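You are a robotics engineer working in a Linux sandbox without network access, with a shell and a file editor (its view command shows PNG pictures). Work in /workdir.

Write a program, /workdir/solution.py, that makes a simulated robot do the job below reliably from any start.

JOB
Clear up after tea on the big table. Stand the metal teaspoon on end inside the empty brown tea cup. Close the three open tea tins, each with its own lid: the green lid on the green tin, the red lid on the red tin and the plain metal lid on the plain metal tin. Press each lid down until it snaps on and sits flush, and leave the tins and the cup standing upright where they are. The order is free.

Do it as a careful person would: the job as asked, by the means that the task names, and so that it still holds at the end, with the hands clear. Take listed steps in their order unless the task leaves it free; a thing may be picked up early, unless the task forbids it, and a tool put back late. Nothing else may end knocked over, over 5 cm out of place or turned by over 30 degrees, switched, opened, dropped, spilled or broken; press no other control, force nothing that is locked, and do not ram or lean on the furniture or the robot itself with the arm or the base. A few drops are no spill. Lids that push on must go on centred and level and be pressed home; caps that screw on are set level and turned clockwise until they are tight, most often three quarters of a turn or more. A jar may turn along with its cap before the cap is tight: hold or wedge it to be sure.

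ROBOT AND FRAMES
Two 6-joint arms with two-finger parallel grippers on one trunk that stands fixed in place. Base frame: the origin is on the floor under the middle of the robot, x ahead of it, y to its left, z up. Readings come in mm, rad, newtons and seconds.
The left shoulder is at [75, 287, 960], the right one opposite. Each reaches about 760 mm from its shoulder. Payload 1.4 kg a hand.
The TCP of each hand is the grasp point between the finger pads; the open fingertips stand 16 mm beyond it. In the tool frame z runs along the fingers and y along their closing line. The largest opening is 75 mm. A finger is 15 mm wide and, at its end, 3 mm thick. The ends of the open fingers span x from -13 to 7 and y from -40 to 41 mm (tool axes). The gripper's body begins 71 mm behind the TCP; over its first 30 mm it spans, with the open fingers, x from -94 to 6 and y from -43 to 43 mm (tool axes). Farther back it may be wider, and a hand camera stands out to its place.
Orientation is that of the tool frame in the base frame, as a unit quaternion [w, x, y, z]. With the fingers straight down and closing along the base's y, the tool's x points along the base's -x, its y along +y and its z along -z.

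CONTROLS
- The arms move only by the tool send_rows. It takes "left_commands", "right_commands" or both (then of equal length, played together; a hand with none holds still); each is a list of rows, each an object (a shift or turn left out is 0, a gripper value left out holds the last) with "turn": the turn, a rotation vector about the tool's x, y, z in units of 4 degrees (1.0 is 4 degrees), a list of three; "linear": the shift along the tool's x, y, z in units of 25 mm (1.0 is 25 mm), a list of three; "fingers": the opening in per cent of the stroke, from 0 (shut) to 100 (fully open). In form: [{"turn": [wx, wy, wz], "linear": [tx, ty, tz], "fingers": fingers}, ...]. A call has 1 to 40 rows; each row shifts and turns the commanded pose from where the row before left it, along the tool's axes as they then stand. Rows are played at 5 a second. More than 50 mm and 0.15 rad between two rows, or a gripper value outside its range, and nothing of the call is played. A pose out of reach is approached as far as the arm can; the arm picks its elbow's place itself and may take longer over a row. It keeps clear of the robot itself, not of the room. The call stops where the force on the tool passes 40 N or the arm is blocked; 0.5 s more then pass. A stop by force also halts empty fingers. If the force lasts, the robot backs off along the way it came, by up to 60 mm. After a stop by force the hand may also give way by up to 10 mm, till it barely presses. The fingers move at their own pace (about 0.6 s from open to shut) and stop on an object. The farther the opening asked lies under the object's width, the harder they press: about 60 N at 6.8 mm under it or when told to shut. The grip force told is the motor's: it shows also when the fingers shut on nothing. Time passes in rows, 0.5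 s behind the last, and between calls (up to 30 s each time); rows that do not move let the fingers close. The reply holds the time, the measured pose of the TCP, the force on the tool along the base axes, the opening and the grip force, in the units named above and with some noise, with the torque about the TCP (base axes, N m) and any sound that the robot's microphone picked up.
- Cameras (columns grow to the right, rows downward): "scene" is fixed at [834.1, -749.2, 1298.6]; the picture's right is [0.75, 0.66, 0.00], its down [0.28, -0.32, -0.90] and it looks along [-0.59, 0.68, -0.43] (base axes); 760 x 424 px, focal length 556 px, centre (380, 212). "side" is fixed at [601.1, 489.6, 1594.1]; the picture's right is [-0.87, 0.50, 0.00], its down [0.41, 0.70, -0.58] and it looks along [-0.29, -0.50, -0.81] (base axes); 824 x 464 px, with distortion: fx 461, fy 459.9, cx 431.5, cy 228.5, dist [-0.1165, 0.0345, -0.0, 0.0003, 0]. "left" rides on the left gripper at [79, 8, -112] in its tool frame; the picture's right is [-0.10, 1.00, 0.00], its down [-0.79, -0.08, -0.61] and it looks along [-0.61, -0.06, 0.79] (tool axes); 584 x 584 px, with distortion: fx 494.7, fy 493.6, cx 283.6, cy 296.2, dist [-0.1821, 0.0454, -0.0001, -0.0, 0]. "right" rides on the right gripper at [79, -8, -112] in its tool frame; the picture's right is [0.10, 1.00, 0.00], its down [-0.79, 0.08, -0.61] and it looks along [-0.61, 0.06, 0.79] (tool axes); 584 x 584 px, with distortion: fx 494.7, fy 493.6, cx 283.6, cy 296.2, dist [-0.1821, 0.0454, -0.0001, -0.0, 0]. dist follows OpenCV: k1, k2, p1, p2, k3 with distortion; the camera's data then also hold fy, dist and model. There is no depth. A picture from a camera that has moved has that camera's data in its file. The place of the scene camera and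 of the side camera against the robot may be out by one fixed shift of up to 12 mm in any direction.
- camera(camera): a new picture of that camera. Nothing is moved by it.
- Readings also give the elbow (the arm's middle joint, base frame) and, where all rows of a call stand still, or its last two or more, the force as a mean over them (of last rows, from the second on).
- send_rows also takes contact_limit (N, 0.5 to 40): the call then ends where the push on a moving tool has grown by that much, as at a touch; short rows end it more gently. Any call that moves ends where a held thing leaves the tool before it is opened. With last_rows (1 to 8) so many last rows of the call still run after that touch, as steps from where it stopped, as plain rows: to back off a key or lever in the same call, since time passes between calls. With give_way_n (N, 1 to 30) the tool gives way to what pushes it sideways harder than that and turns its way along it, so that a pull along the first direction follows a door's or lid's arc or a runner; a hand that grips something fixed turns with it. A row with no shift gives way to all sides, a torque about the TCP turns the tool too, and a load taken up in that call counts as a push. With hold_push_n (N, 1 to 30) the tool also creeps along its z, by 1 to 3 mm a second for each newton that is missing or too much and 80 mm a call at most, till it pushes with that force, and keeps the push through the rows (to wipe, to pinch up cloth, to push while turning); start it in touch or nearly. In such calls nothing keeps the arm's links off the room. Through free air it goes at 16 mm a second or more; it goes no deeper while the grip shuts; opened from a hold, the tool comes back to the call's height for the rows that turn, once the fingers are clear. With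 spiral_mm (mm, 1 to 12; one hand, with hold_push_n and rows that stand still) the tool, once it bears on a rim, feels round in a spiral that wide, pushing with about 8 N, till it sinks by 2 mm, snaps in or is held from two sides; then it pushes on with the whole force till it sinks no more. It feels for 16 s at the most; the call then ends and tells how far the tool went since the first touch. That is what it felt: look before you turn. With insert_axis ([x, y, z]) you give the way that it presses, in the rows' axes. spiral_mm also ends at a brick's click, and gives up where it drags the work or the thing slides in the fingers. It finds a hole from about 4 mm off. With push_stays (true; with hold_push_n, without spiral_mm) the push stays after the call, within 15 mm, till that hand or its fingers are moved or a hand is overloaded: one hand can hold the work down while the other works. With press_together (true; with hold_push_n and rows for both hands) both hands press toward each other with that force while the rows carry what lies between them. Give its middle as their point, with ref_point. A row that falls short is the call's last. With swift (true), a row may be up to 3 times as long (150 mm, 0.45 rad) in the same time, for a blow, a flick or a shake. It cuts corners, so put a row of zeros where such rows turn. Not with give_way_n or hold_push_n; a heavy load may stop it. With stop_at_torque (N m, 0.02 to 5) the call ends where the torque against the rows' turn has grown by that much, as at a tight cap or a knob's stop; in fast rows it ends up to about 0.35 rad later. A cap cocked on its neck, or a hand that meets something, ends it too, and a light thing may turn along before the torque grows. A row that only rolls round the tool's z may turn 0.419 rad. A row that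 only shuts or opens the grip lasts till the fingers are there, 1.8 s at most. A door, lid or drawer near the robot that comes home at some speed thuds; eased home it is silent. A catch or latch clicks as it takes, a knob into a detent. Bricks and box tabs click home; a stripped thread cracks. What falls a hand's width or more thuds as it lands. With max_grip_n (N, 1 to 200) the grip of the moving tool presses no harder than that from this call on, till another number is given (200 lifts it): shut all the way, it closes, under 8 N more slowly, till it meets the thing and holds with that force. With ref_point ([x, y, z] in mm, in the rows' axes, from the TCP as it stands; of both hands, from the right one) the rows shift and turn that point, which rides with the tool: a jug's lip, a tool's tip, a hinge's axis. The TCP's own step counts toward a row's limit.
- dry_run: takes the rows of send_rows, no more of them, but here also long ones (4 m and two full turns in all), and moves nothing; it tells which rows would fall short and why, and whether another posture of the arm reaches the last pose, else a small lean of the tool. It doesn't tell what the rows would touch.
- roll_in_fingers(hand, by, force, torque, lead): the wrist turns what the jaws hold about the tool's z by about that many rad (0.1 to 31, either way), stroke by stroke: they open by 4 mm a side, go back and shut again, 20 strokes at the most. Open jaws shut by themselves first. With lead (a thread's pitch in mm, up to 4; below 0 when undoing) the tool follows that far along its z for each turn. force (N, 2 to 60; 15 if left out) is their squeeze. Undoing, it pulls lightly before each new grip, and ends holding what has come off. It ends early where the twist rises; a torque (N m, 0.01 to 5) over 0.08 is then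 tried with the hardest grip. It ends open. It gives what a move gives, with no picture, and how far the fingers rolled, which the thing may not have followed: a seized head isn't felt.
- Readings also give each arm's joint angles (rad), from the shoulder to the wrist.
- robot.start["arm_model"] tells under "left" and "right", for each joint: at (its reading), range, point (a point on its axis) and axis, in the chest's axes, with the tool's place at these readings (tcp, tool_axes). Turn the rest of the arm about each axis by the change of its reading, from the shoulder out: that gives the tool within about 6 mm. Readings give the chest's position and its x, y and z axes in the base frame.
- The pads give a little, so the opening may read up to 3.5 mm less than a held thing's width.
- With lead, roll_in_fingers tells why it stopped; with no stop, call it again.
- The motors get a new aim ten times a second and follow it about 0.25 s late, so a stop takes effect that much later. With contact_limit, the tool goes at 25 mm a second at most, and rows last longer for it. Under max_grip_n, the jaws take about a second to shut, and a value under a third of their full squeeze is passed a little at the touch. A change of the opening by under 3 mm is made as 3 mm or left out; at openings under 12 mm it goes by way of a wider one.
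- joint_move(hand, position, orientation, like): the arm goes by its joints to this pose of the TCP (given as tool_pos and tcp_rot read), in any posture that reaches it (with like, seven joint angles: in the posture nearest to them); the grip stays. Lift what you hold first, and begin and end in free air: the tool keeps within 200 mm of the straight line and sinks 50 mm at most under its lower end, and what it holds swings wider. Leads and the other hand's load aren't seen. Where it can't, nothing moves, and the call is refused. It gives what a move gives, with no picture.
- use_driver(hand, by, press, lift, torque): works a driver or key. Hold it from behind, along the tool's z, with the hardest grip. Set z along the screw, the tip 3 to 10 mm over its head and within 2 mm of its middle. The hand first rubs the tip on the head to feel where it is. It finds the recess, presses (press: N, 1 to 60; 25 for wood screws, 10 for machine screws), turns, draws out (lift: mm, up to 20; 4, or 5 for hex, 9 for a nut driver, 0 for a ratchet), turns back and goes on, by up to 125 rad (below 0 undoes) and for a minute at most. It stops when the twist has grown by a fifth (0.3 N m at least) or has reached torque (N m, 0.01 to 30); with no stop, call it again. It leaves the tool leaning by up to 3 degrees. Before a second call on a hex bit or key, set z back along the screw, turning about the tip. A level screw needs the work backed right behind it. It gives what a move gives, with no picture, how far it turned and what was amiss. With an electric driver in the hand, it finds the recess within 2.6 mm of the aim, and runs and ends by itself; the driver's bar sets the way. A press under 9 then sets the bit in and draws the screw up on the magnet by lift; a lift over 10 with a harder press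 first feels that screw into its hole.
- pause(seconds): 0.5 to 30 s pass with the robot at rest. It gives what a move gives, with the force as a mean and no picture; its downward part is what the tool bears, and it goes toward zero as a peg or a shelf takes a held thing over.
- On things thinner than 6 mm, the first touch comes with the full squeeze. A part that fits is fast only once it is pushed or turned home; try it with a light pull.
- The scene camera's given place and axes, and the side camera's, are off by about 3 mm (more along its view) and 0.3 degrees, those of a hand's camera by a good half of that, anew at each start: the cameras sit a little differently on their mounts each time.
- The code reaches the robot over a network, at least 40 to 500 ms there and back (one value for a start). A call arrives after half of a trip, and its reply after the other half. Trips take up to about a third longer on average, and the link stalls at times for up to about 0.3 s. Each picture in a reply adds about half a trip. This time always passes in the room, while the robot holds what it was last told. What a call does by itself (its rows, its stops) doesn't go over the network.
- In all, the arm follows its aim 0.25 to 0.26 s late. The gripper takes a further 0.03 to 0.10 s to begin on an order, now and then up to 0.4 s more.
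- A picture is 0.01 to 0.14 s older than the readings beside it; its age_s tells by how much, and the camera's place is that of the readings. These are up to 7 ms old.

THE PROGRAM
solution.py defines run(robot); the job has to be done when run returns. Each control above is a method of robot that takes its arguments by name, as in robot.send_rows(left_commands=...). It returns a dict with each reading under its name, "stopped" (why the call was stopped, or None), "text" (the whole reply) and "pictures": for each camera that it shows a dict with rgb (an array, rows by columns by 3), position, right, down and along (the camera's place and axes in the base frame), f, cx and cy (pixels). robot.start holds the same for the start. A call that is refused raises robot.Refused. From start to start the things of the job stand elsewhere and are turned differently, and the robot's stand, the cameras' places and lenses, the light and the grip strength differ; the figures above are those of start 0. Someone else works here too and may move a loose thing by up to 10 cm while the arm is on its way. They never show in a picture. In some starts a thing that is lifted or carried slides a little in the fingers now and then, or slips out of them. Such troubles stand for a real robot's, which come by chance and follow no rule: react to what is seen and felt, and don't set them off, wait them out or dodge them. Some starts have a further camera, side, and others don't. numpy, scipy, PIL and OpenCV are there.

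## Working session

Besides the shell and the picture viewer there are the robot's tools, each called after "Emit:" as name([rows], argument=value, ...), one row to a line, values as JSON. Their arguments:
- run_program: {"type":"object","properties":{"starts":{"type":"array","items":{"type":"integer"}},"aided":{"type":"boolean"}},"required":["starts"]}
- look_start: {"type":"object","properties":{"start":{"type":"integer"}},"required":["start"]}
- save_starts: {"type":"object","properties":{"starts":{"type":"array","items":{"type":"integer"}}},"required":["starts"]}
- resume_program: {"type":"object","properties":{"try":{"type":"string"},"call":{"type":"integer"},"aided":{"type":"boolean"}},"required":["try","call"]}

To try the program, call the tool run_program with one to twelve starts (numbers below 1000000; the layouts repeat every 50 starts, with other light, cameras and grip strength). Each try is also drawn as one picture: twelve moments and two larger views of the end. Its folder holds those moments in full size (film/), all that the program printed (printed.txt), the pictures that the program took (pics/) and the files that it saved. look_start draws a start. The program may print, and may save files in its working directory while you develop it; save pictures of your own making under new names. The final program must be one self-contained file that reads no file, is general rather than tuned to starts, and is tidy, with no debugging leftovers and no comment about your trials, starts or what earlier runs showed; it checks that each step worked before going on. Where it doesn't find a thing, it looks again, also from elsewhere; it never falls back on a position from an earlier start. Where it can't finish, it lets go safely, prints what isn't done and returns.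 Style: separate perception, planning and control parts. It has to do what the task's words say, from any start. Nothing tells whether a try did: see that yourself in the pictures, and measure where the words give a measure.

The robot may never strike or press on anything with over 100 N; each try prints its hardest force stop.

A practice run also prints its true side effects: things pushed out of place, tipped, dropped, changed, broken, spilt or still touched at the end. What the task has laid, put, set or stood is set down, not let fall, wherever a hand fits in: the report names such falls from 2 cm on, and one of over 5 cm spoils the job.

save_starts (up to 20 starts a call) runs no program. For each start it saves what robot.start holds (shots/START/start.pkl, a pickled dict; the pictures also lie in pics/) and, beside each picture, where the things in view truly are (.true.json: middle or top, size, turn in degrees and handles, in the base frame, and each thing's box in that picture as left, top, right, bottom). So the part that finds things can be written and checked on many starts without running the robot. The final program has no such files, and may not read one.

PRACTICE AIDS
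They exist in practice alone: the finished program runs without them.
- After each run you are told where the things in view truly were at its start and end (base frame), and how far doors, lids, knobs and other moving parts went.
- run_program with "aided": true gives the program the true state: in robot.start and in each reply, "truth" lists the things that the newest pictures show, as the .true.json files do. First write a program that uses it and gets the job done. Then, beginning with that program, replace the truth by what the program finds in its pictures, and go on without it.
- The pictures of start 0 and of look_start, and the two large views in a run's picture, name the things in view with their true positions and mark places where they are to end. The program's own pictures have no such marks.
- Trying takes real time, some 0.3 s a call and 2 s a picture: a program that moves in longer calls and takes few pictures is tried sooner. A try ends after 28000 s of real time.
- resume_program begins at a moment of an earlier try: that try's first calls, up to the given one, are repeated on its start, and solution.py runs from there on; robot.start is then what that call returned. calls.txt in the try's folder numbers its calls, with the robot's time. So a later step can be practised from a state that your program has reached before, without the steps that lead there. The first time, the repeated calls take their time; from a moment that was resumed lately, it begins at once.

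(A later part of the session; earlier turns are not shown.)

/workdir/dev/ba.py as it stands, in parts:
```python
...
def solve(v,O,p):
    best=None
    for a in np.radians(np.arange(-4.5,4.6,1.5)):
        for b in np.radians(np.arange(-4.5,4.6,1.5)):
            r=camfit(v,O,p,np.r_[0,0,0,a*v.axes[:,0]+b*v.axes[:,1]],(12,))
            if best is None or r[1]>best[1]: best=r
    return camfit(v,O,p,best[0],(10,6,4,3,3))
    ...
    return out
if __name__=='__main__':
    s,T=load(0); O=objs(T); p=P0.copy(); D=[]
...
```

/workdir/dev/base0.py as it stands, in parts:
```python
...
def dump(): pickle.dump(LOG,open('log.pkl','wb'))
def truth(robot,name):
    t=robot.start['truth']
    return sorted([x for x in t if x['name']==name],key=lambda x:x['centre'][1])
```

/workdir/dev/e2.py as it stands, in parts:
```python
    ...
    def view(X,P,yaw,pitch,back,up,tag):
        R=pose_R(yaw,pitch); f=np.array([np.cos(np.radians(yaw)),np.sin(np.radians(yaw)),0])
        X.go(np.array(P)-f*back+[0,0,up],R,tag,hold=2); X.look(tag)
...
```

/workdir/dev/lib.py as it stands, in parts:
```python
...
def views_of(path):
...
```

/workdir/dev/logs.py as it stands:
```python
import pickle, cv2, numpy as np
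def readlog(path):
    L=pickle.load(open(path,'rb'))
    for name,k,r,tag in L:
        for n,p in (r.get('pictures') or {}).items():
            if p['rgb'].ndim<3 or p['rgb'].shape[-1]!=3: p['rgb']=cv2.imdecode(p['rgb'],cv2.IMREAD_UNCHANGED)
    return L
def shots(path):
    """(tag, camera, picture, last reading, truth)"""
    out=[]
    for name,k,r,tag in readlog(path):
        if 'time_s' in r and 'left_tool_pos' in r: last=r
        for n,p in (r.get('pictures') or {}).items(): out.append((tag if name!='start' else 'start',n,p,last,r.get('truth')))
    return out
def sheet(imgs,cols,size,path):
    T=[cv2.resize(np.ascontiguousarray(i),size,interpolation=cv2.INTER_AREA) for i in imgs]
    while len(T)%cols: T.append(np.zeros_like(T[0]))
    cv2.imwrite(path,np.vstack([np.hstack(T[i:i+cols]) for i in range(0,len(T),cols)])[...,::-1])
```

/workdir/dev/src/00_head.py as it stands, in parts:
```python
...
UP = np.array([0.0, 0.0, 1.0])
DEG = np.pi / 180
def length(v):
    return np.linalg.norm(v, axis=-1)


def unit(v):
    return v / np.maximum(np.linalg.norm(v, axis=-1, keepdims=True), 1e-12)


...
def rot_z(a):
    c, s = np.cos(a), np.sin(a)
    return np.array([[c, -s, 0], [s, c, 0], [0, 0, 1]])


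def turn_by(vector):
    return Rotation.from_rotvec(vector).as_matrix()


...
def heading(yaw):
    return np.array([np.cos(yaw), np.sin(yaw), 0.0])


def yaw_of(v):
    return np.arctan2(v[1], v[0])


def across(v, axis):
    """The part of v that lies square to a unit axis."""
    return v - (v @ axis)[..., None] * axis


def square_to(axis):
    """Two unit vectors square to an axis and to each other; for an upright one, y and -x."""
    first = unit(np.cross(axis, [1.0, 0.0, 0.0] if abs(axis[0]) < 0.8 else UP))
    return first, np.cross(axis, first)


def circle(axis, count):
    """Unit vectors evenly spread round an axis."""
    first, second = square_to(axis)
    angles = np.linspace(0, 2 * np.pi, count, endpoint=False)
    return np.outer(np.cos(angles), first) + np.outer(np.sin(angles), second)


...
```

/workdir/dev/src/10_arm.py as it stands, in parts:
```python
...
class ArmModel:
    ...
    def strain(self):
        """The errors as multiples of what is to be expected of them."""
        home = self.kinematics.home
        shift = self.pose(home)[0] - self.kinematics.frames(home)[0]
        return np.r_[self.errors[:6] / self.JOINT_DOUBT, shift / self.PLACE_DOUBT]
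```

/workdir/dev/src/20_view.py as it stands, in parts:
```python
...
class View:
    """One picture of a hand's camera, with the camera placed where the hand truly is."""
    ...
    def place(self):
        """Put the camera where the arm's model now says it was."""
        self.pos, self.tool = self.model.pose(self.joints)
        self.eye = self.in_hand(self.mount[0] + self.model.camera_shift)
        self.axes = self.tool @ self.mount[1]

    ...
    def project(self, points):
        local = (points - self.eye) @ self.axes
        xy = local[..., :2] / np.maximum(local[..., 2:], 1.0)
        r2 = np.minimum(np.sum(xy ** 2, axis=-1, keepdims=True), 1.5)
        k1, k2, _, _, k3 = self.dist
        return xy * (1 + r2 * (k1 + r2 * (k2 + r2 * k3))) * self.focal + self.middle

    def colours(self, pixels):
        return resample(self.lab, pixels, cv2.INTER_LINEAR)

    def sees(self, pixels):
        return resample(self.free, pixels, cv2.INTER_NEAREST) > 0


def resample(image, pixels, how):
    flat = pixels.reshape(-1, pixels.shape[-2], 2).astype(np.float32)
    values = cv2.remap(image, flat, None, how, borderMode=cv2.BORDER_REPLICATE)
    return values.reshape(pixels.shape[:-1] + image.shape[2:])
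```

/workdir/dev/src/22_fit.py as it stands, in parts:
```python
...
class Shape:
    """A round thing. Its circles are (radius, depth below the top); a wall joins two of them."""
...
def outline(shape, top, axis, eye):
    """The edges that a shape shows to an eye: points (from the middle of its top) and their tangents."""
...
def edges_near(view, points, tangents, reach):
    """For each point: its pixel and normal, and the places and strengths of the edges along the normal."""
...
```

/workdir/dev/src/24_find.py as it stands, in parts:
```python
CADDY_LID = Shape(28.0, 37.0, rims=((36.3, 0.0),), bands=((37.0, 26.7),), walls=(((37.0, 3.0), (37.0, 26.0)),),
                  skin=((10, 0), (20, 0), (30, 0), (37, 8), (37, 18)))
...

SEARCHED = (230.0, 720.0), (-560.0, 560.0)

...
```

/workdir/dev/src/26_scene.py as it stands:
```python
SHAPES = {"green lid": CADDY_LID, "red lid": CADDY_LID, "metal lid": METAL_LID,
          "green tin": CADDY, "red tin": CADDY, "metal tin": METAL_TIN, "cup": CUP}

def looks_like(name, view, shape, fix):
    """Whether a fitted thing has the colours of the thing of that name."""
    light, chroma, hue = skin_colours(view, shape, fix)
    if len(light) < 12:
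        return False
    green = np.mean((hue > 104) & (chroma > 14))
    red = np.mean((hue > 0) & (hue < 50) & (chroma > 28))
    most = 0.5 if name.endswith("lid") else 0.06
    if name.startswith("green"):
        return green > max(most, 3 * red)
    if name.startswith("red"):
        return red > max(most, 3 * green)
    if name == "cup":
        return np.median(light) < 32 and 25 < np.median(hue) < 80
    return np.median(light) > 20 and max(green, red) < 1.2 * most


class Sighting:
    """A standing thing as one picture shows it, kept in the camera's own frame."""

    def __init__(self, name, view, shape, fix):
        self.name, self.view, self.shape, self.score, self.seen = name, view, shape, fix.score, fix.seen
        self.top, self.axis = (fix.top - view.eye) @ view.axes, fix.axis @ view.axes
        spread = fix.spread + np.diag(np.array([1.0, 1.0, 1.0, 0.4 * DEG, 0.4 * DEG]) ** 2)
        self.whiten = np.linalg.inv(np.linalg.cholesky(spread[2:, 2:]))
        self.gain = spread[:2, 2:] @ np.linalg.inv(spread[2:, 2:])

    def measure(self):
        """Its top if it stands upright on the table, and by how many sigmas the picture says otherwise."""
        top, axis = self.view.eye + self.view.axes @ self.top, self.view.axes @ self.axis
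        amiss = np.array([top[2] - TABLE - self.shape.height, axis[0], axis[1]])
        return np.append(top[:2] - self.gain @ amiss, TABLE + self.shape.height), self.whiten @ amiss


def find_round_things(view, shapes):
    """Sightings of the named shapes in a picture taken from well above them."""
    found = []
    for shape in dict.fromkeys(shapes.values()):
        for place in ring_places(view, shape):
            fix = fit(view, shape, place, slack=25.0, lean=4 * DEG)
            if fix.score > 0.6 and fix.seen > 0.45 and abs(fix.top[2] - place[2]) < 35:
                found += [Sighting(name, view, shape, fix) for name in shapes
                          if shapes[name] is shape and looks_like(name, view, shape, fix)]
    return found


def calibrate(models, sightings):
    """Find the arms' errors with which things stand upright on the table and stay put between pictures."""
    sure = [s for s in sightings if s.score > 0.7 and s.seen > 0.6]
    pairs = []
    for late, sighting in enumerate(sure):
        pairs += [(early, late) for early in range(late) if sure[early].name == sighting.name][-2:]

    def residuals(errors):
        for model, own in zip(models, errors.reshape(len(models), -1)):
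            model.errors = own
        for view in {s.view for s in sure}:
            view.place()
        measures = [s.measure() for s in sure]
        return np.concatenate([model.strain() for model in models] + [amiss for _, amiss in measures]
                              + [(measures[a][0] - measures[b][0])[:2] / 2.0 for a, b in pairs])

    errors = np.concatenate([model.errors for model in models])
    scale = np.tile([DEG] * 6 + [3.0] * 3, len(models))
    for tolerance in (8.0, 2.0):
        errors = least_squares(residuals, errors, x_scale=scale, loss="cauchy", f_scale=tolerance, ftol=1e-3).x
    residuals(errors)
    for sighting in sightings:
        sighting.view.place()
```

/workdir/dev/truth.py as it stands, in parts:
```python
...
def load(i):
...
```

```bash
cd /workdir; python - <<'E'
p='/workdir/dev/src/26_scene.py'; s=open(p).read()
s=s.replace("""        spread = fix.spread + np.diag(np.array([1.0, 1.0, 1.0, 0.4 * DEG, 0.4 * DEG]) ** 2)
""","""        range_doubt = np.r_[0.008 * (fix.top - view.eye), 0.0, 0.0]
        spread = fix.spread + np.outer(range_doubt, range_doubt) + np.diag([0.8] * 3 + [0.4 * DEG] * 2) ** 2
""")
open(p,'w').write(s)
E
cat >> dev/lib.py <<'E'
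def true_calibrate(M,V,skip=('cup',)):
    S=[]
    for v in V:
        if v.eye[2]>1030: S+=find_round_things(v,SHAPES)
    calibrate(list(M.values()),S)
    def ttop(s):
        t=s.view.truth.get(s.name); return None if t is None else np.array(t['centre'][:2])
    for rnd in range(3):
        S=[s for s in S if s.name not in skip and ttop(s) is not None and length(s.measure()[0][:2]-ttop(s))<25 and s.score>.7]
        def res(e):
            for m,o in zip(M.values(),e.reshape(2,-1)): m.errors=o[:9]; m.camera_shift=o[9:]
            for v in V: v.place()
            ms=[s.measure() for s in S]
            return np.concatenate([np.r_[m.strain(),m.camera_shift/1.5] for m in M.values()]+[np.r_[a,(p[:2]-ttop(s))/1.] for (p,a),s in zip(ms,S)])
        e=least_squares(res,np.concatenate([np.r_[m.errors,m.camera_shift] for m in M.values()]),x_scale=np.tile([DEG]*6+[3]*6,2),loss='cauchy',f_scale=3).x; res(e)
        if rnd==2: break
        S=[]
        for v in V:
            for n,t in v.truth.items():
                if n in SHAPES and t.get('tilt',0)==0 and t['foot_top_z'][0]<742:
                    P=np.r_[t['centre'][:2],TABLE+SHAPES[n].height]
                    if (P-v.eye)@v.axes[:,2]<60: continue
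                    f=fit(v,SHAPES[n],P,slack=6,lean=1.5*DEG)
                    if f.seen>.6: S.append(Sighting(n,v,SHAPES[n],f))
    return S
E
cat > dev/t9.py <<'E'
exec(open('/workdir/dev/lib.py').read())
ALL=[]
for st in (2,3,7,9,11,14):
    M,V=views_of(f'/workdir/runs/009_start{st}/log.pkl')
    S=true_calibrate(M,V)
    print(st,len(S),[(np.degrees(m.errors[:6]).round(1),m.errors[6:].round(0),m.camera_shift.round(1)) for m in M.values()])
    for s in S:
        top=s.view.eye+s.view.axes@s.top; ALL.append((s.name,length(s.top),top[2]-TABLE-s.shape.height,*(s.measure()[0][:2]-s.view.truth[s.name]['centre'][:2]),np.degrees((s.view.axes@s.axis)@unit(across(top-s.view.eye,UP)))))
    for v in V: v.model=None
    pickle.dump([v.__dict__ for v in V],open(f'/tmp/V{st}.pkl','wb'))
for n in SHAPES:
    for lo,hi in ((0,250),(250,900)):
        R=np.array([a[2:] for a in ALL if a[0]==n and lo<a[1]<hi])
        if len(R): print(n,lo,len(R),np.median(R,0),R.std(0))
E
python dev/t9.py
```

```text
2 27 [(array([ 0.2,  0.7,  0. , -1.4,  1.4,  3.5]), array([-4.,  0.,  3.]), array([-0.2, -0.8,  0.1])), (array([-0.1,  0.3, -0.7,  1.6, -0.7, -0.4]), array([ 5., -2., -3.]), array([-1.2,  0.2,  0.4]))]
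3 30 [(array([-0.4,  1. , -0. ,  2. , -1. ,  1. ]), array([11., -1.,  4.]), array([ 0.5, -0.8, -0.2])), (array([-0.1, -0. ,  0.3,  1.3, -0.8,  2.5]), array([ 8., -5., -1.]), array([ 1.2,  0.2, -3.2]))]
7 28 [(array([-0.2,  0.3,  0.2, -3.6, -0.8, -1.6]), array([-12.,  -2.,   6.]), array([ 0.3, -0.9,  0.2])), (array([-0.2,  0.2, -0.2,  2.8, -2.4, -1.6]), array([13., -5., -4.]), array([-2.3,  0. , -0.3]))]
9 28 [(array([-0.4,  0.1,  0.3, -0.6, -1.5,  1.5]), array([-0., -1.,  2.]), array([ 0.3, -0.8, -0.7])), (array([ 0.7, -0.1,  0.1,  0.9,  2.6, -3.7]), array([ 6.,  4., -0.]), array([ 0.6,  0.3, -1.5]))]
11 31 [(array([-0.7,  0.9, -0.4, -3.5, -1.4,  0.7]), array([-15.,   2.,   5.]), array([ 0.9, -1.6, -1.1])), (array([ 0.1, -0.2,  1. ,  4.7, -0.3, -0.9]), array([25., -3., -1.]), array([-1.9,  0.3,  0.2]))]
14 28 [(array([-0.3,  0.1, -0.2, -1.7, -0.7,  0.8]), array([-6.,  0.,  2.]), array([-0.8,  0.5, -0.2])), (array([-0.1, -0.1,  0.1,  1.2, -0.2, -2.5]), array([ 6.,  0., -2.]), array([-1.5,  0.3, -1.5]))]
green lid 0 7 [ 0.42 -0.8  -0.45  0.26] [0.27 0.26 1.   0.14]
green lid 250 18 [ 2.74 -0.28  0.11  0.14] [1.31 0.52 0.71 0.21]
red lid 0 6 [ 1.04 -0.57  0.98  0.33] [0.24 0.31 0.53 0.21]
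red lid 250 21 [ 2.55 -0.32  0.13  0.06] [0.96 0.6  1.05 0.28]
metal lid 0 6 [ 1.02 -0.3  -0.    0.09] [0.44 0.24 0.37 0.11]
metal lid 250 30 [ 2.12 -0.39 -0.38  0.14] [1.23 0.44 0.9  0.34]
green tin 0 5 [-0.48  0.92 -0.9   0.23] [0.34 0.87 0.52 0.18]
green tin 250 16 [-1.4   0.21  0.35  0.5 ] [0.83 0.49 0.62 0.52]
red tin 0 6 [-0.57  0.72 -0.24 -0.05] [0.31 0.49 0.54 0.41]
red tin 250 22 [-1.74  0.29  0.32 -0.02] [1.14 0.37 0.67 0.35]
metal tin 0 7 [ 0.09  0.69  0.96 -0.25] [0.6  0.84 0.66 0.14]
metal tin 250 28 [-0.31  0.53 -0.02  0.09] [0.82 0.51 0.74 0.23]
```

```bash
cd /workdir; cat > dev/ba2.py <<'E'
exec(open('/workdir/dev/lib.py').read())
import copy
NAMES='l_r l_h l_w l_b  m_r m_h m_w m_b  c_r c_n c_hn c_hl c_hb c_w t_r t_n t_hn t_hs t_hf t_w u_o u_oh u_i u_ih u_b1 u_b2 u_w0 u_w1'.split()
P0=np.array([36.3,0,37,26.7, 35.2,0,36.1,26.7, 33.8,33.8,23.3,23.7,25.9,36.05, 32.6,32.8,23.6,31.2,123.9,35.9, 33,1.5,29,1.5,7,11,32.5,30])
def shapes(p):
    g=dict(zip(NAMES,p)).get
    L=Shape(28,37,((g('l_r'),g('l_h')),),((g('l_w'),g('l_b')),),(((g('l_w'),3),(g('l_w'),26)),),())
    C=Shape(109,36,((g('c_r'),.2),),((g('c_n'),g('c_hn')),(g('c_w'),g('c_hl')),(g('c_w'),g('c_hb'))),(((g('c_n'),3),(g('c_n'),20)),((g('c_w'),31),(g('c_w'),102))),())
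    return {'green lid':L,'red lid':L,'green tin':C,'red tin':C,
     'metal lid':Shape(28,37,((g('m_r'),g('m_h')),),((g('m_w'),g('m_b')),),(((g('m_w'),3),(g('m_w'),26)),),()),
     'metal tin':Shape(131,36,((g('t_r'),.2),),((g('t_n'),g('t_hn')),(g('t_w'),g('t_hs')),(g('t_w'),g('t_hf'))),(((g('t_n'),3),(g('t_n'),20)),((g('t_w'),38),(g('t_w'),118))),()),
     'cup':Shape(78,33,((g('u_o'),g('u_oh')),(g('u_i'),g('u_ih'))),((g('u_w0'),g('u_b1')),(g('u_w0'),g('u_b2'))),(((g('u_w0'),12),(g('u_w1'),52)),),())}
def pts(O,p,eye):
    S=shapes(p); out=[outline(S[n],c,UP,eye) for n,c in O]
    return np.vstack([o[0]+c for o,(n,c) in zip(out,O)]),np.vstack([o[1] for o in out]),np.concatenate([np.full(len(o[0]),k) for k,o in enumerate(out)])
def visible(P,own,O,eye):
    ok=np.ones(len(P),bool); d=P-eye
    q=eye+np.linspace(.3,.98,40)[:,None,None]*d
    for k,(n,c) in enumerate(O): ok&=~((own!=k)&((length((q-c)[...,:2])<39)&(q[...,2]<c[2]+3)).any(0))
    return ok
def moved(v,x):
    w=copy.copy(v); w.eye=v.eye+x[:3]; w.axes=turn_by(x[3:])@v.axes; return w
def lin(v,O,p,reach,shape=False):
    P,Tn,own=pts(O,p,v.eye)
    pix,nrm,place,st,free=edges_near(v,P,Tn,reach)
    free&=visible(P,own,O,v.eye)&(((P-v.eye)@v.axes[:,2])>50); st=st*free[:,None]
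    J=np.stack([np.sum((moved(v,d).project(P)-pix)*nrm,1)/d.sum() for d in np.diag([.01]*3+[1e-5]*3)],1)
    Js=None
    if shape:
        Js=[]
        for d in np.eye(len(p))*1e-3:
            Q=pts(O,p+d,v.eye)[0]
            Js.append(np.sum((v.project(Q)-pix)*nrm,1)/1e-3 if len(Q)==len(P) else np.zeros(len(P)))
        Js=np.stack(Js,1)
    return J,Js,place,st,free
PR=np.diag([3.**-2]*3+[.01**-2]*3)
def camfit(v0,O,p,x,reaches):
    for reach in reaches:
        J,_,place,st,free=lin(moved(v0,x),O,p,reach); step=np.zeros(6)
        for sg in np.geomspace(reach/2,max(reach/5,.7),6):
            w=st*np.exp(-.5*((place-(J@step)[:,None])/sg)**2); w/=w.sum(1,keepdims=True)+.15
            n=4*max(sg,1)**2; H=J.T@(J*w.sum(1)[:,None])/n+PR
            step=np.linalg.solve(H,J.T@(w*place).sum(1)/n-PR@x)
        x=x+step
    return x
def loadV(st):
    out=[]
    for d in pickle.load(open(f'/tmp/V{st}.pkl','rb')):
        v=View.__new__(View); v.__dict__.update(d); out.append(v)
    return out
if __name__=='__main__':
    D=[]; p=P0.copy()
    for st in (2,3,7,9,11,14):
        for v in loadV(st):
            O=[(n,np.r_[t['centre'][:2],TABLE+SHAPES[n].height]) for n,t in v.truth.items() if n in SHAPES]
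            if O: D.append([v,camfit(v,O,p,np.zeros(6),(8,5,3)),O])
    for sg in [2,2,1.5,1.5,1.2,1.2,1,1,.8,.8,.8,.8]:
        Hs=np.eye(len(p))/2.**2; g=np.zeros(len(p))
        for d in D:
            v,x,O=d; x=d[1]=camfit(v,O,p,x,(3,))
            J,Js,place,st,free=lin(moved(v,x),O,p,5,True)
            w=st*np.exp(-.5*(place/sg)**2); w/=w.sum(1,keepdims=True)+.15; W=w.sum(1)[:,None]/4; y=(w*place).sum(1)/4
            Hc=np.linalg.inv(J.T@(J*W)+PR); X=Js.T@(J*W)
            Hs+=Js.T@(Js*W)-X@Hc@X.T; g+=Js.T@y-X@Hc@(J.T@y-PR@x)
        p+=1.5*np.linalg.solve(Hs,g)
    print({k:round(a,2) for k,a in zip(NAMES,p.tolist())})
    I=[]
    for v,x,O in D:
        if v.tag=='cup':
            w=moved(v,x); c=dict(O)['cup']; P=outline(shapes(p)['cup'],c,UP,w.eye)[0]+c
            im=cv2.resize((255*(v.rgb/255.)**.7).astype(np.uint8),None,fx=3,fy=3,interpolation=cv2.INTER_CUBIC)
            for q in (w.project(P)+.5)*3-.5: cv2.circle(im,(round(q[0]),round(q[1])),2,(0,255,0),-1)
            m=((w.project(c-[0,0,30])+.5)*3).astype(int); im=np.pad(im,((400,400),(400,400),(0,0)))
            I.append(im[m[1]+50:m[1]+750,m[0]+100:m[0]+700][::-1,::-1])
    sheet(I[:3],3,(480,560),'/workdir/pics/a.png')
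E
time python dev/ba2.py
```

```text
{'l_r': 36.76, 'l_h': 0.18, 'l_w': 37.4, 'l_b': 27.01, 'm_r': 35.48, 'm_h': 0.24, 'm_w': 36.52, 'm_b': 27.22, 'c_r': 33.57, 'c_n': 33.61, 'c_hn': 23.19, 'c_hl': 24.12, 'c_hb': 26.08, 'c_w': 35.88, 't_r': 32.61, 't_n': 32.67, 't_hn': 23.66, 't_hs': 31.32, 't_hf': 123.97, 't_w': 35.79, 'u_o': 33.85, 'u_oh': -0.13, 'u_i': 29.64, 'u_ih': -0.39, 'u_b1': 4.15, 'u_b2': 8.17, 'u_w0': 33.48, 'u_w1': 31.43}
real	1m32.885s
user	1m31.761s
sys	0m1.385s
```

View /workdir/pics/a.png

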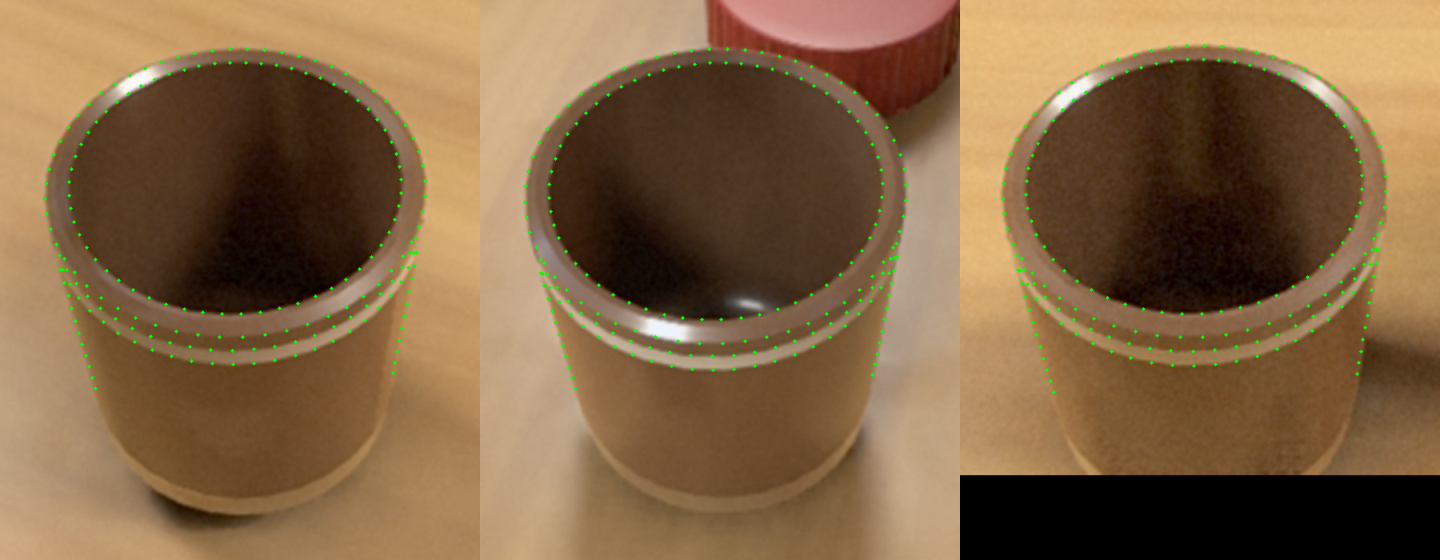

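```bash
cd /workdir; python - <<'E'
p='/workdir/dev/src/24_find.py'; s=open(p).read()
a=s.index('CADDY_LID = '); b=s.index('SEARCHED =')
s=s[:a]+'''CADDY_LID = Shape(28.0, 37.0, rims=((36.75, 0.2),), bands=((37.4, 27.0),), walls=(((37.4, 3.0), (37.4, 26.0)),),
                  skin=((10, 0), (20, 0), (30, 0), (37, 8), (37, 18)))
METAL_LID = Shape(28.0, 36.0, rims=((35.5, 0.2),), bands=((36.5, 27.2),), walls=(((36.5, 3.0), (36.5, 26.0)),),
                  skin=((10, 0), (20, 0), (30, 0)))
CADDY = Shape(109.0, 36.0, rims=((33.6, 0.2),), bands=((33.6, 23.2), (35.9, 24.1), (35.9, 26.1)),
              walls=(((33.6, 3.0), (33.6, 20.0)), ((35.9, 31.0), (35.9, 102.0))),
              skin=((36, 31), (36, 40), (36, 50), (36, 60), (36, 68)))
METAL_TIN = Shape(131.0, 36.0, rims=((32.6, 0.2),), bands=((32.7, 23.7), (35.8, 31.3), (35.8, 124.0)),
                  walls=(((32.7, 3.0), (32.7, 20.0)), ((35.8, 38.0), (35.8, 118.0))),
                  skin=((36, 40), (36, 55), (36, 70), (36, 85)))
CUP = Shape(78.0, 34.0, rims=((33.8, 0.0), (29.6, 0.0)), bands=((33.5, 4.2), (33.5, 8.2)),
            walls=(((33.5, 12.0), (31.4, 52.0)),), skin=((10, 0), (20, 0), (32, 20), (31, 35)))

'''+s[b:]
open(p,'w').write(s)
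E
cat >> dev/lib.py <<'E'
def loadV(st):
    out=[]
    for d in pickle.load(open(f'/tmp/V{st}.pkl','rb')):
        v=View.__new__(View); v.__dict__.update(d); out.append(v)
    return out
E
python dev/t9.py | tail -12
cat > dev/t10.py <<'E'
exec(open('/workdir/dev/lib.py').read())
I=[]
for st in (2,3,7,9,11,14):
    for v in loadV(st):
        if v.tag=='spoon':
            t=v.truth['spoon']; d=heading(t['yaw']*DEG); n=np.cross(UP,d); c=np.r_[t['centre'][:2],747]
            u,w=np.meshgrid(np.arange(-85,85,.25),np.arange(-25,25,.25))
            P=c+u[...,None]*d+w[...,None]*n
            im=resample(v.rgb,v.project(P),cv2.INTER_CUBIC).copy()
            for k in range(-80,81,10): cv2.line(im,((k+85)*4,0),((k+85)*4,12 if k else 30),(0,0,255))
            cv2.line(im,(0,100),(30,100),(0,0,255)); cv2.line(im,(650,100),(680,100),(0,0,255))
            e=v.eye-c; print(st,t,np.array([e@d,e@n])/e[2]); I.append(im)
sheet(I,2,(680,200),'/workdir/pics/a.png')
E
python dev/t10.py
```

```text
green lid 0 7 [-0.22 -0.49 -0.34  0.38] [0.34 0.28 0.71 0.13]
green lid 250 18 [ 0.15 -0.31 -0.25  0.31] [1.21 0.44 0.64 0.21]
red lid 0 6 [ 0.15 -0.15  0.78  0.48] [0.35 0.29 0.39 0.2 ]
red lid 250 21 [ 0.11 -0.27  0.42  0.18] [0.64 0.61 0.91 0.27]
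metal lid 0 6 [ 0.21 -0.03  0.08 -0.03] [0.48 0.26 0.34 0.11]
metal lid 250 29 [ 0.16 -0.29 -0.49  0.13] [0.96 0.44 0.82 0.33]
green tin 0 5 [ 0.01  0.61 -1.21  0.1 ] [0.36 0.77 0.53 0.25]
green tin 250 16 [-0.44  0.19  0.23  0.39] [0.67 0.43 0.55 0.45]
red tin 0 6 [-0.05  0.36 -0.06 -0.04] [0.28 0.4  0.55 0.41]
red tin 250 21 [-0.64  0.24  0.35 -0.1 ] [0.86 0.31 0.7  0.32]
metal tin 0 7 [ 0.27  0.51  0.73 -0.15] [0.62 0.68 0.61 0.14]
metal tin 250 28 [ 0.03  0.41 -0.01  0.05] [0.73 0.49 0.73 0.24]
2 {'name': 'teaspoon', 'centre': [357.0, -44.0, 747.0], 'size': [140.0, 29.0, 14.0], 'yaw': -63.0, 'tilt': 0, 'foot_top_z': [740.0, 754.0], 'handles': [[348.0, -27.0, 747.0]]} [-0.39 -0.33]
3 {'name': 'teaspoon', 'centre': [429.0, -31.0, 747.0], 'size': [140.0, 29.0, 14.0], 'yaw': 178.0, 'tilt': 0, 'foot_top_z': [740.0, 754.0], 'handles': [[448.0, -31.0, 747.0]]} [ 0.1  -0.52]
7 {'name': 'teaspoon', 'centre': [387.0, 96.0, 747.0], 'size': [140.0, 29.0, 14.0], 'yaw': -159.0, 'tilt': 0, 'foot_top_z': [740.0, 754.0], 'handles': [[405.0, 103.0, 747.0]]} [ 0.08 -0.5 ]
9 {'name': 'teaspoon', 'centre': [304.0, 54.0, 747.0], 'size': [140.0, 29.0, 14.0], 'yaw': -69.0, 'tilt': 0, 'foot_top_z': [740.0, 754.0], 'handles': [[297.0, 72.0, 747.0]]} [-0.27 -0.45]
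11 {'name': 'teaspoon', 'centre': [468.0, -30.0, 747.0], 'size': [140.0, 29.0, 14.0], 'yaw': 179.0, 'tilt': 0, 'foot_top_z': [740.0, 754.0], 'handles': [[487.0, -30.0, 747.0]]} [ 0.53 -0.2 ]
14 {'name': 'teaspoon', 'centre': [378.0, 72.0, 747.0], 'size': [140.0, 29.0, 14.0], 'yaw': 14.0, 'tilt': 1, 'foot_top_z': [740.0, 754.0], 'handles': [[359.0, 68.0, 747.0]]} [-0.46  0.24]
```

View /workdir/pics/a.png

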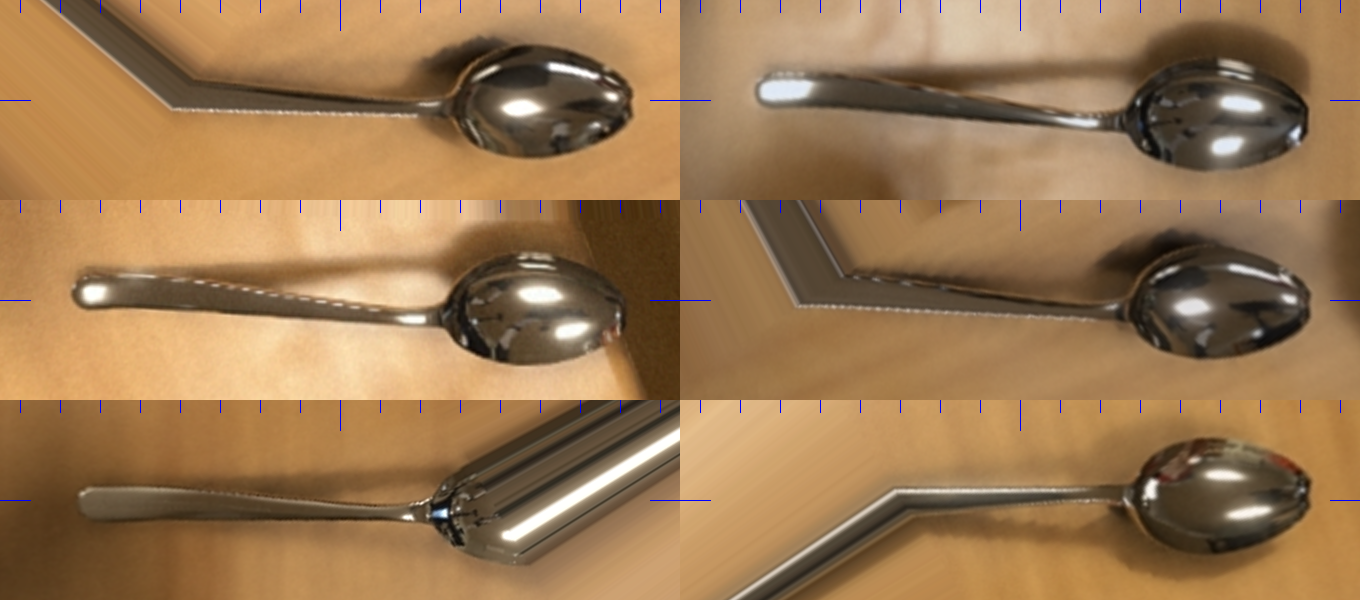

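```bash
cd /workdir; cat > dev/src/22_fit.py <<'E'
# ============================================================ perception: shapes and their fit

@dataclass(frozen=True)
class Round:
    """A round thing, placed by the middle of its top. Its circles are (radius, depth below the top).

    Rims show all the way round from above, bands on the near side only; a wall joins two circles.
    Its colour is read on the circles of its skin.
    """
    height: float
    radius: float
    rims: tuple
    bands: tuple
    walls: tuple
    skin: tuple

    def outline(self, axes, toward):
        """The edges shown to an eye that lies at toward from it: points and their tangents."""
        axis = axes[:, 2]
        front = unit(across(toward, axis))
        side = np.cross(axis, front)
        above, away = toward @ axis, max(toward @ front, 1e-6)
        points, tangents = [], []
        for number, (radius, depth) in enumerate(self.rims + self.bands):
            if number < len(self.rims) and above + depth > 0.06 * away:
                angles = np.linspace(-np.pi, np.pi, 60, endpoint=False)
            else:
                angles = np.linspace(-0.88, 0.88, 24) * np.arccos(min(radius / away, 1.0))
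            out = np.outer(np.cos(angles), front) + np.outer(np.sin(angles), side)
            points.append(radius * out - depth * axis)
            tangents.append(np.cross(axis, out))
        for (r0, d0), (r1, d1) in self.walls:
            cosine = (r0 - (r1 - r0) / (d1 - d0) * (above + d0)) / away
            for sign in (-1, 1) if abs(cosine) < 1 else ():
                out = cosine * front + sign * np.sqrt(1 - cosine ** 2) * side
                line = np.linspace(r0 * out - d0 * axis, r1 * out - d1 * axis, max(4, int((d1 - d0) / 3.5)))
                points.append(line)
                tangents.append(np.tile(unit(line[1] - line[0]), (len(line), 1)))
        return np.vstack(points), np.vstack(tangents)

    def hull(self, top, axis):
        ring = self.radius * circle(axis, 36)
        return np.vstack([top + ring, top + ring - self.height * axis])


class Teaspoon:
    """The spoon as it lies, placed by the point of the table under its middle; x runs toward the bowl."""

    END, NECK, BOWL, TIP = -68.0, 22.0, 49.5, 72.0
    BOWL_HEIGHT = 11.5

    def spine(self, x):
        """Points on the middle line of the handle."""
        return np.stack([x, 0 * x, np.interp(x, (self.END, self.NECK), (2.0, 13.0))], axis=-1)

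    def outline(self, axes, toward):
        x = np.linspace(self.END + 4, self.NECK, 24)
        half = np.outer(np.interp(x, (self.END, self.END + 22, self.NECK), (4.3, 4.3, 2.0)), [0, 1, 0])
        angles = np.linspace(-2.7, 2.7, 30)
        bowl = np.stack([self.BOWL + (self.TIP - self.BOWL) * np.cos(angles),
                         14 * np.sin(angles) * (1 - 0.12 * np.cos(angles)), self.BOWL_HEIGHT + 0 * angles], axis=1)
        end = [[self.END + 1, -1.5, 2.0], [self.END + 1, 1.5, 2.0]]
        lines = [line @ axes.T for line in (self.spine(x) + half, self.spine(x) - half, bowl, np.array(end))]
        return np.vstack(lines), np.vstack([unit(np.gradient(line, axis=0)) for line in lines])


CADDY_LID = Round(28.0, 37.4, rims=((36.75, 0.2),), bands=((37.4, 27.0),), walls=(((37.4, 3.0), (37.4, 26.0)),),
                  skin=((10, 0), (20, 0), (30, 0), (37, 8), (37, 18)))
METAL_LID = Round(28.0, 36.5, rims=((35.5, 0.2),), bands=((36.5, 27.2),), walls=(((36.5, 3.0), (36.5, 26.0)),),
                  skin=((10, 0), (20, 0), (30, 0)))
CADDY = Round(109.0, 36.0, rims=((33.6, 0.2),), bands=((33.6, 23.2), (35.9, 24.1), (35.9, 26.1)),
              walls=(((33.6, 3.0), (33.6, 20.0)), ((35.9, 31.0), (35.9, 102.0))),
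              skin=((36, 31), (36, 40), (36, 50), (36, 60), (36, 68)))
METAL_TIN = Round(131.0, 36.0, rims=((32.6, 0.2),), bands=((32.7, 23.7), (35.8, 31.3), (35.8, 124.0)),
                  walls=(((32.7, 3.0), (32.7, 20.0)), ((35.8, 38.0), (35.8, 118.0))),
                  skin=((36, 40), (36, 55), (36, 70), (36, 85)))
CUP = Round(78.0, 34.0, rims=((33.8, 0.0), (29.6, 0.0)), bands=((33.5, 4.2), (33.5, 8.2)),
            walls=(((33.5, 12.0), (31.4, 52.0)),), skin=((10, 0), (20, 0), (32, 20), (31, 35)))
SPOON = Teaspoon()


@dataclass
class Fix:
    """A shape's pose; from a fit also how well the edges match, what part is in view, and the covariance."""
    pos: np.ndarray
    axes: np.ndarray
    score: float = 0.0
    seen: float = 0.0
    spread: np.ndarray = None

    @property
    def axis(self):
        return self.axes[:, 2]


def standing(pos, axis=UP):
    return Fix(np.asarray(pos, float), np.column_stack(square_to(axis) + (axis,)))


def edges_near(view, points, tangents, reach):
    """For each point: its pixel and normal, and the places and strengths of the edges along the normal."""
    pixels = view.project(points)
    along = unit(view.project(points + 0.3 * tangents) - pixels)
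    normals = along[:, ::-1] * [1, -1]
    steps = np.arange(-reach - 2, reach + 3)
    grid = (pixels[:, None, None] + np.linspace(-3, 3, 5)[:, None, None] * along[:, None, None]
            + steps[:, None] * normals[:, None, None])
    profile = view.colours(grid).mean(axis=1)
    slope = length(profile[:, 2:] - profile[:, :-2]) / 2
    free = view.sees(grid[:, 2])[:, 2:-2]
    before, here, after = slope[:, :-2], slope[:, 1:-1], slope[:, 2:]
    peak = (here > before) & (here >= after) & free
    places = steps[2:-2] + peak * 0.5 * (before - after) / np.minimum(before - 2 * here + after, -1e-6)
    return pixels, normals, places, peak * here ** 2 / (here ** 2 + 1.5 ** 2), free[:, reach]


def fit(view, shape, guess, slack, lean, spin=0.1 * DEG, reaches=(14, 8, 5, 3)):
    """Move a shape, by about slack, lean and spin at most, until its outline lies on the picture's edges."""
    prior = np.diag(np.r_[np.broadcast_to(slack, 3), lean, lean, spin] ** -2.0)
    change = np.zeros(6)
    for reach in reaches:
        pos = guess.pos + change[:3]
        points, tangents = shape.outline(guess.axes @ turn_by(change[3:]), view.eye - pos)
        pixels, normals, places, strengths, free = edges_near(view, pos + points, tangents, reach)
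        moves = list(np.eye(3)) + [np.cross(hinge, points) for hinge in guess.axes.T]
        slopes = np.stack([np.sum((view.project(pos + points + 0.01 * move) - pixels) * normals, axis=1) / 0.01
                           for move in moves], axis=1)
        step = np.zeros(6)
        for blur in np.geomspace(reach / 2, max(reach / 5, 0.7), 6):
            weights = strengths * np.exp(-0.5 * ((places - (slopes @ step)[:, None]) / blur) ** 2)
            weights /= (weights.sum(axis=1, keepdims=True) + 0.15) * 4 * max(blur, 1.0) ** 2
            normal = slopes.T @ (slopes * weights.sum(axis=1)[:, None]) + prior
            step = np.linalg.solve(normal, slopes.T @ (weights * places).sum(axis=1) - prior @ change)
        change += step
    hits = (strengths * np.exp(-0.5 * ((places - (slopes @ step)[:, None]) / 1.2) ** 2)).max(axis=1)
    return Fix(guess.pos + change[:3], guess.axes @ turn_by(change[3:]), hits[free].sum() / (free.sum() + 3),
               free.mean(), np.linalg.inv(normal))


E
cat > dev/src/24_find.py <<'E'
# ============================================================ perception: finding things

SEARCHED = (200.0, 720.0), (-560.0, 560.0)
MAP_STEP = 2.0
MAP_X, MAP_Y = np.mgrid[-24:25, -24:25] * MAP_STEP


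def from_above(view, height):
    """The picture laid flat on a level plane: its points, their colours, and which of them are in view."""
    xs, ys = (np.arange(low, high, MAP_STEP) for low, high in SEARCHED)
    grid = np.stack(np.meshgrid(xs, ys, [height], indexing="ij"), axis=-1)[:, :, 0]
    pixels = view.project(grid)
    return grid, view.colours(pixels), view.sees(pixels)


def ring_kernel(radius, width):
    ring = np.exp(-0.5 * ((np.hypot(MAP_X, MAP_Y) - radius) / width) ** 2)
    return ring / ring.sum()


def peaks(grid, response, least, count):
    found = (response == maximum_filter(response, 15)) & (response > least)
    return grid[found][np.argsort(-response[found])[:count]]


def ring_places(view, shape):
    """Places where a ring of the size of a shape's top shows at the height of that top."""
    grid, lab, free = from_above(view, TABLE + shape.height)
    gx, gy = (cv2.Sobel(lab, cv2.CV_32F, *order) / 8 for order in ((0, 1), (1, 0)))
    weight = cv2.erode(free.astype(np.float32), None) / (np.sum(gx ** 2 + gy ** 2, axis=-1) + 1.5 ** 2)
    lines = np.sum(gx ** 2 - gy ** 2, axis=-1) * weight, np.sum(2 * gx * gy, axis=-1) * weight
    twice = 2 * np.arctan2(MAP_Y, MAP_X)
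    rings = [ring_kernel(scale * shape.rims[0][0], 1.5) for scale in (0.92, 1.0, 1.08)]
    response = np.max([cv2.filter2D(lines[0], -1, ring * np.cos(twice))
                       + cv2.filter2D(lines[1], -1, ring * np.sin(twice)) for ring in rings], axis=0)
    return peaks(grid, response, 0.25, 7)


def skin_colours(view, shape, fix):
    """Lightness, chroma and hue (in degrees) of the parts of a fitted thing that tell its colour."""
    out = circle(fix.axis, 36)
    facing = out @ unit(across(view.eye - fix.pos, fix.axis)) > 0.4
    points = np.vstack([radius * out[facing | (depth == 0)] - depth * fix.axis for radius, depth in shape.skin])
    pixels = view.project(fix.pos + points)
    light, a, b = view.colours(pixels)[view.sees(pixels)].T
    return light, np.hypot(a, b), np.degrees(np.arctan2(b, a))


def looks_like(name, view, shape, fix):
    """Whether a fitted thing has the colours of the thing of that name."""
    light, chroma, hue = skin_colours(view, shape, fix)
    if len(light) < 12:
        return False
    green = np.mean((hue > 104) & (chroma > 14))
    red = np.mean((hue > 0) & (hue < 50) & (chroma > 28))
    most = 0.5 if name.endswith("lid") else 0.06
    if name.startswith("green"):
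        return green > max(most, 3 * red)
    if name.startswith("red"):
        return red > max(most, 3 * green)
    if name == "cup":
        return np.median(light) < 32 and 25 < np.median(hue) < 80
    return np.median(light) > 20 and max(green, red) < 1.2 * most


def find_round_things(view, shapes):
    """Names and fixes of the named shapes that stand in a picture taken from well above them."""
    found = []
    for shape in dict.fromkeys(shapes.values()):
        for place in ring_places(view, shape):
            fix = fit(view, shape, standing(place), 25.0, 4 * DEG)
            if fix.score > 0.6 and fix.seen > 0.45 and abs(fix.pos[2] - place[2]) < 35:
                found += [(name, fix) for name in shapes if shapes[name] is shape and looks_like(name, view, shape, fix)]
    return found


def find_spoon(view):
    """The spoon lying on the table, or None: a grey blob on the wood with a grey line running from it."""
    grid, lab, free = from_above(view, TABLE + SPOON.BOWL_HEIGHT)
    if free.sum() < 100:
        return None
    wood = max(np.percentile(lab[..., 2][free], 70), 8.0)

    def greyness(colours):
        return np.clip(1 - colours[..., 2] / wood, 0, 1)

    grey = np.where(free, greyness(lab), 0.3).astype(np.float32)
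    blobs = cv2.filter2D(grey, -1, ring_kernel(0, 7.0) - ring_kernel(29, 3.0))
    turns = np.array([rot_z(yaw) for yaw in np.arange(0, 360, 1.5) * DEG])
    spine = SPOON.spine(np.linspace(SPOON.END + 5, SPOON.NECK - 5, 16)) - [SPOON.BOWL, 0, SPOON.BOWL_HEIGHT]
    lanes = spine + np.multiply.outer([0, -10, 10], [0, 1, 0])[:, None]
    best = None
    for bowl in peaks(grid, blobs, 0.15, 10):
        pixels = view.project(bowl + np.einsum("tij,lpj->ltpi", turns, lanes))
        middle, left, right = greyness(view.colours(pixels))
        stands_out = np.clip(middle - np.maximum(left, right), -0.1, 0.3) * view.sees(pixels[0])
        if stands_out.mean(axis=1).max() < 0.08:
            continue
        axes = turns[np.argmax(stands_out.mean(axis=1))]
        guess = Fix(bowl - axes @ [SPOON.BOWL, 0, SPOON.BOWL_HEIGHT], axes)
        fix = fit(view, SPOON, guess, (8.0, 8.0, 1.0), 0.5 * DEG, 4 * DEG, reaches=(8, 5, 3, 3))
        if fix.score > 0.55 and fix.seen > 0.7 and (best is None or fix.score > best.score):
            best = fix
    return best


E
python - <<'E'
p='/workdir/dev/src/26_scene.py'; s=open(p).read()
a=s.index('def looks_like'); b=s.index('class Sighting'); s=s[:a]+s[b:]
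a=s.index('def find_round_things'); b=s.index('def calibrate'); s=s[:a]+s[b:]
s=s.replace('fix.top','fix.pos').replace('fix.spread +','fix.spread[:5, :5] +')
open(p,'w').write(s)
p='/workdir/dev/lib.py'; s=open(p).read()
s=s.replace("S+=find_round_things(v,SHAPES)","S+=[Sighting(n,v,SHAPES[n],f) for n,f in find_round_things(v,SHAPES)]").replace("f=fit(v,SHAPES[n],P,slack=6,lean=1.5*DEG)","f=fit(v,SHAPES[n],standing(P),6,1.5*DEG)")
open(p,'w').write(s)
E
cat > dev/t11.py <<'E'
exec(open('/workdir/dev/lib.py').read())
for st in (2,3,7,9,11,14):
    o=[]
    for v in loadV(st):
        if v.eye[2]<990: continue
        t0=time.time(); f=find_spoon(v); t=v.truth.get('spoon')
        if f is None: o.append(('miss' if t else '-'))
        elif t is None: o.append(f'FALSE{f.pos}{f.score:.2f}')
        else:
            d=heading(t['yaw']*DEG); e=f.pos-[*t['centre'][:2],740]
            o.append(f"({e@d:.1f},{e@np.cross(UP,d):.1f},{(np.degrees(yaw_of(f.axes[:,0]))-t['yaw']+180)%360-180:.1f}|{f.score:.2f}/{f.seen:.1f})")
    print(st,' '.join(o),round(time.time()-t0,2))
E
python dev/t11.py
```

```text
2 (-47.8,352.4,-123.3|0.67/0.8) (25.3,292.2,-99.1|0.57/0.7) miss (-3.2,-0.7,-0.0|0.84/1.0) (-1.9,-1.0,0.0|0.70/0.8) miss miss miss (-2.8,-0.6,0.1|0.70/1.0) 0.07
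3 miss miss (-2.1,-0.7,1.6|0.68/1.0) miss miss miss (-1.2,0.4,0.3|0.85/0.9) (-1.3,-0.3,0.4|0.86/1.0) 0.06
7 miss miss miss (-1.2,0.1,0.1|0.76/1.0) miss miss (-324.8,-42.2,12.0|0.59/1.0) (-2.4,-2.3,-0.3|0.83/1.0) 0.07
9 miss miss miss (-2.4,-1.2,-0.0|0.78/1.0) miss miss miss miss 0.06
11 miss miss (-1.8,-0.9,-0.1|0.72/1.0) miss miss miss (-1.0,-0.1,-0.6|0.66/1.0) miss 0.06
14 miss miss miss (-3.0,-0.0,-0.4|0.83/1.0) miss miss (-2.7,0.4,-0.5|0.68/0.8) (-2.8,0.7,-0.3|0.71/1.0) 0.05
```

```bash
cd /workdir; python - <<'E'
p='/workdir/dev/src/24_find.py'; s=open(p).read()
a=s.index('def find_spoon')
s=s[:a]+'''def find_spoon(view):
    """The spoon lying on the table, or None: a grey blob on the wood with a grey line running from it."""
    grid, lab, free = from_above(view, TABLE + SPOON.BOWL_HEIGHT)
    if free.sum() < 100:
        return None
    wood = max(np.percentile(lab[..., 2][free], 70), 8.0)

    def greyness(colours):
        return np.clip(1 - colours[..., 2] / wood, 0, 1)

    def handle_contrast(places, turns):
        spine = SPOON.spine(np.linspace(SPOON.END + 5, SPOON.NECK - 5, 16))
        lanes = spine + np.array([[0, 0, 0], [0, -10, 0], [0, 10, 0]])[:, None]
        pixels = view.project(places[:, None] + np.einsum("tij,lpj->ltpi", turns, lanes))
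        middle, left, right = greyness(view.colours(pixels))
        return np.mean(np.clip(middle - np.maximum(left, right), -0.1, 0.3) * view.sees(pixels[0]), axis=1)

    grey = np.where(free, greyness(lab), 0.3).astype(np.float32)
    blobs = cv2.filter2D(grey, -1, ring_kernel(0, 7.0) - ring_kernel(29, 3.0))
    turns = np.array([rot_z(yaw) for yaw in np.arange(0, 360, 1.5) * DEG])
    found = []
    for bowl in peaks(grid, blobs, 0.1, 12):
        places = bowl - turns @ [SPOON.BOWL, 0, SPOON.BOWL_HEIGHT]
        best = np.argmax(handle_contrast(places, turns))
        fix = fit(view, SPOON, Fix(places[best], turns[best]), (8.0, 8.0, 1.0), 0.5 * DEG, 4 * DEG, (8, 5, 3, 3))
        fix.contrast = handle_contrast(fix.pos[None], fix.axes[None])[0]
        fix.blob = blobs[np.all(grid==bowl,-1)][0]
        if fix.score > 0.5 and fix.seen > 0.7 and fix.contrast > 0.05:
            found.append(fix)
    return found


'''
open(p,'w').write(s)
p='/workdir/dev/src/22_fit.py'; s=open(p).read()
s=s.replace("END, NECK, BOWL, TIP = -68.0, 22.0, 49.5, 72.0","END, NECK, BOWL, TIP = -70.0, 20.0, 47.5, 70.0")
open(p,'w').write(s)
E
cat > dev/t11.py <<'E'
exec(open('/workdir/dev/lib.py').read())
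for st in (2,3,7,9,11,14):
    o=[]
    for v in loadV(st):
        if v.eye[2]<990: continue
        F=find_spoon(v) or []; t=v.truth.get('spoon'); hit=False
        for f in F:
            ok=t and length(f.pos[:2]-t['centre'][:2])<15; hit|=bool(ok)
            o.append(f"{'T' if ok else 'F'}({f.score:.2f}/{f.seen:.1f}/{f.contrast:.2f}/{f.blob:.2f})")
        if t and not hit:
            P=SPOON.outline(rot_z(t['yaw']*DEG),UP)[0]+[*t['centre'][:2],740]; s=v.sees(v.project(P)).mean()
            if s>.6: o.append(f'MISS{s:.1f}')
    print(st,' '.join(o))
E
python dev/t11.py
```

```text
2 F(0.54/0.8/0.09/0.25) F(0.57/0.7/0.12/0.34) T(0.84/1.0/0.30/0.55) T(0.70/0.8/0.19/0.62) F(0.53/1.0/0.30/0.28) T(0.70/1.0/0.30/0.67)
3 F(0.53/0.9/0.13/0.31) T(0.68/1.0/0.29/0.44) T(0.85/0.9/0.30/0.54) T(0.86/1.0/0.30/0.65)
7 T(0.76/1.0/0.30/0.52) F(0.53/1.0/0.12/0.20) F(0.59/1.0/0.16/0.39) T(0.54/0.9/0.06/0.33) T(0.83/1.0/0.30/0.48)
9 F(0.53/1.0/0.26/0.33) T(0.78/1.0/0.27/0.46) F(0.51/0.8/0.23/0.25) F(0.63/1.0/0.11/0.23) F(0.51/0.9/0.30/0.34) T(0.54/0.8/0.19/0.54)
11 T(0.72/1.0/0.30/0.41) T(0.51/0.9/0.24/0.44) T(0.66/1.0/0.29/0.53) MISS0.6
14 T(0.83/1.0/0.25/0.57) T(0.67/0.8/0.14/0.43) F(0.58/1.0/0.18/0.39) T(0.71/1.0/0.29/0.57)
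```

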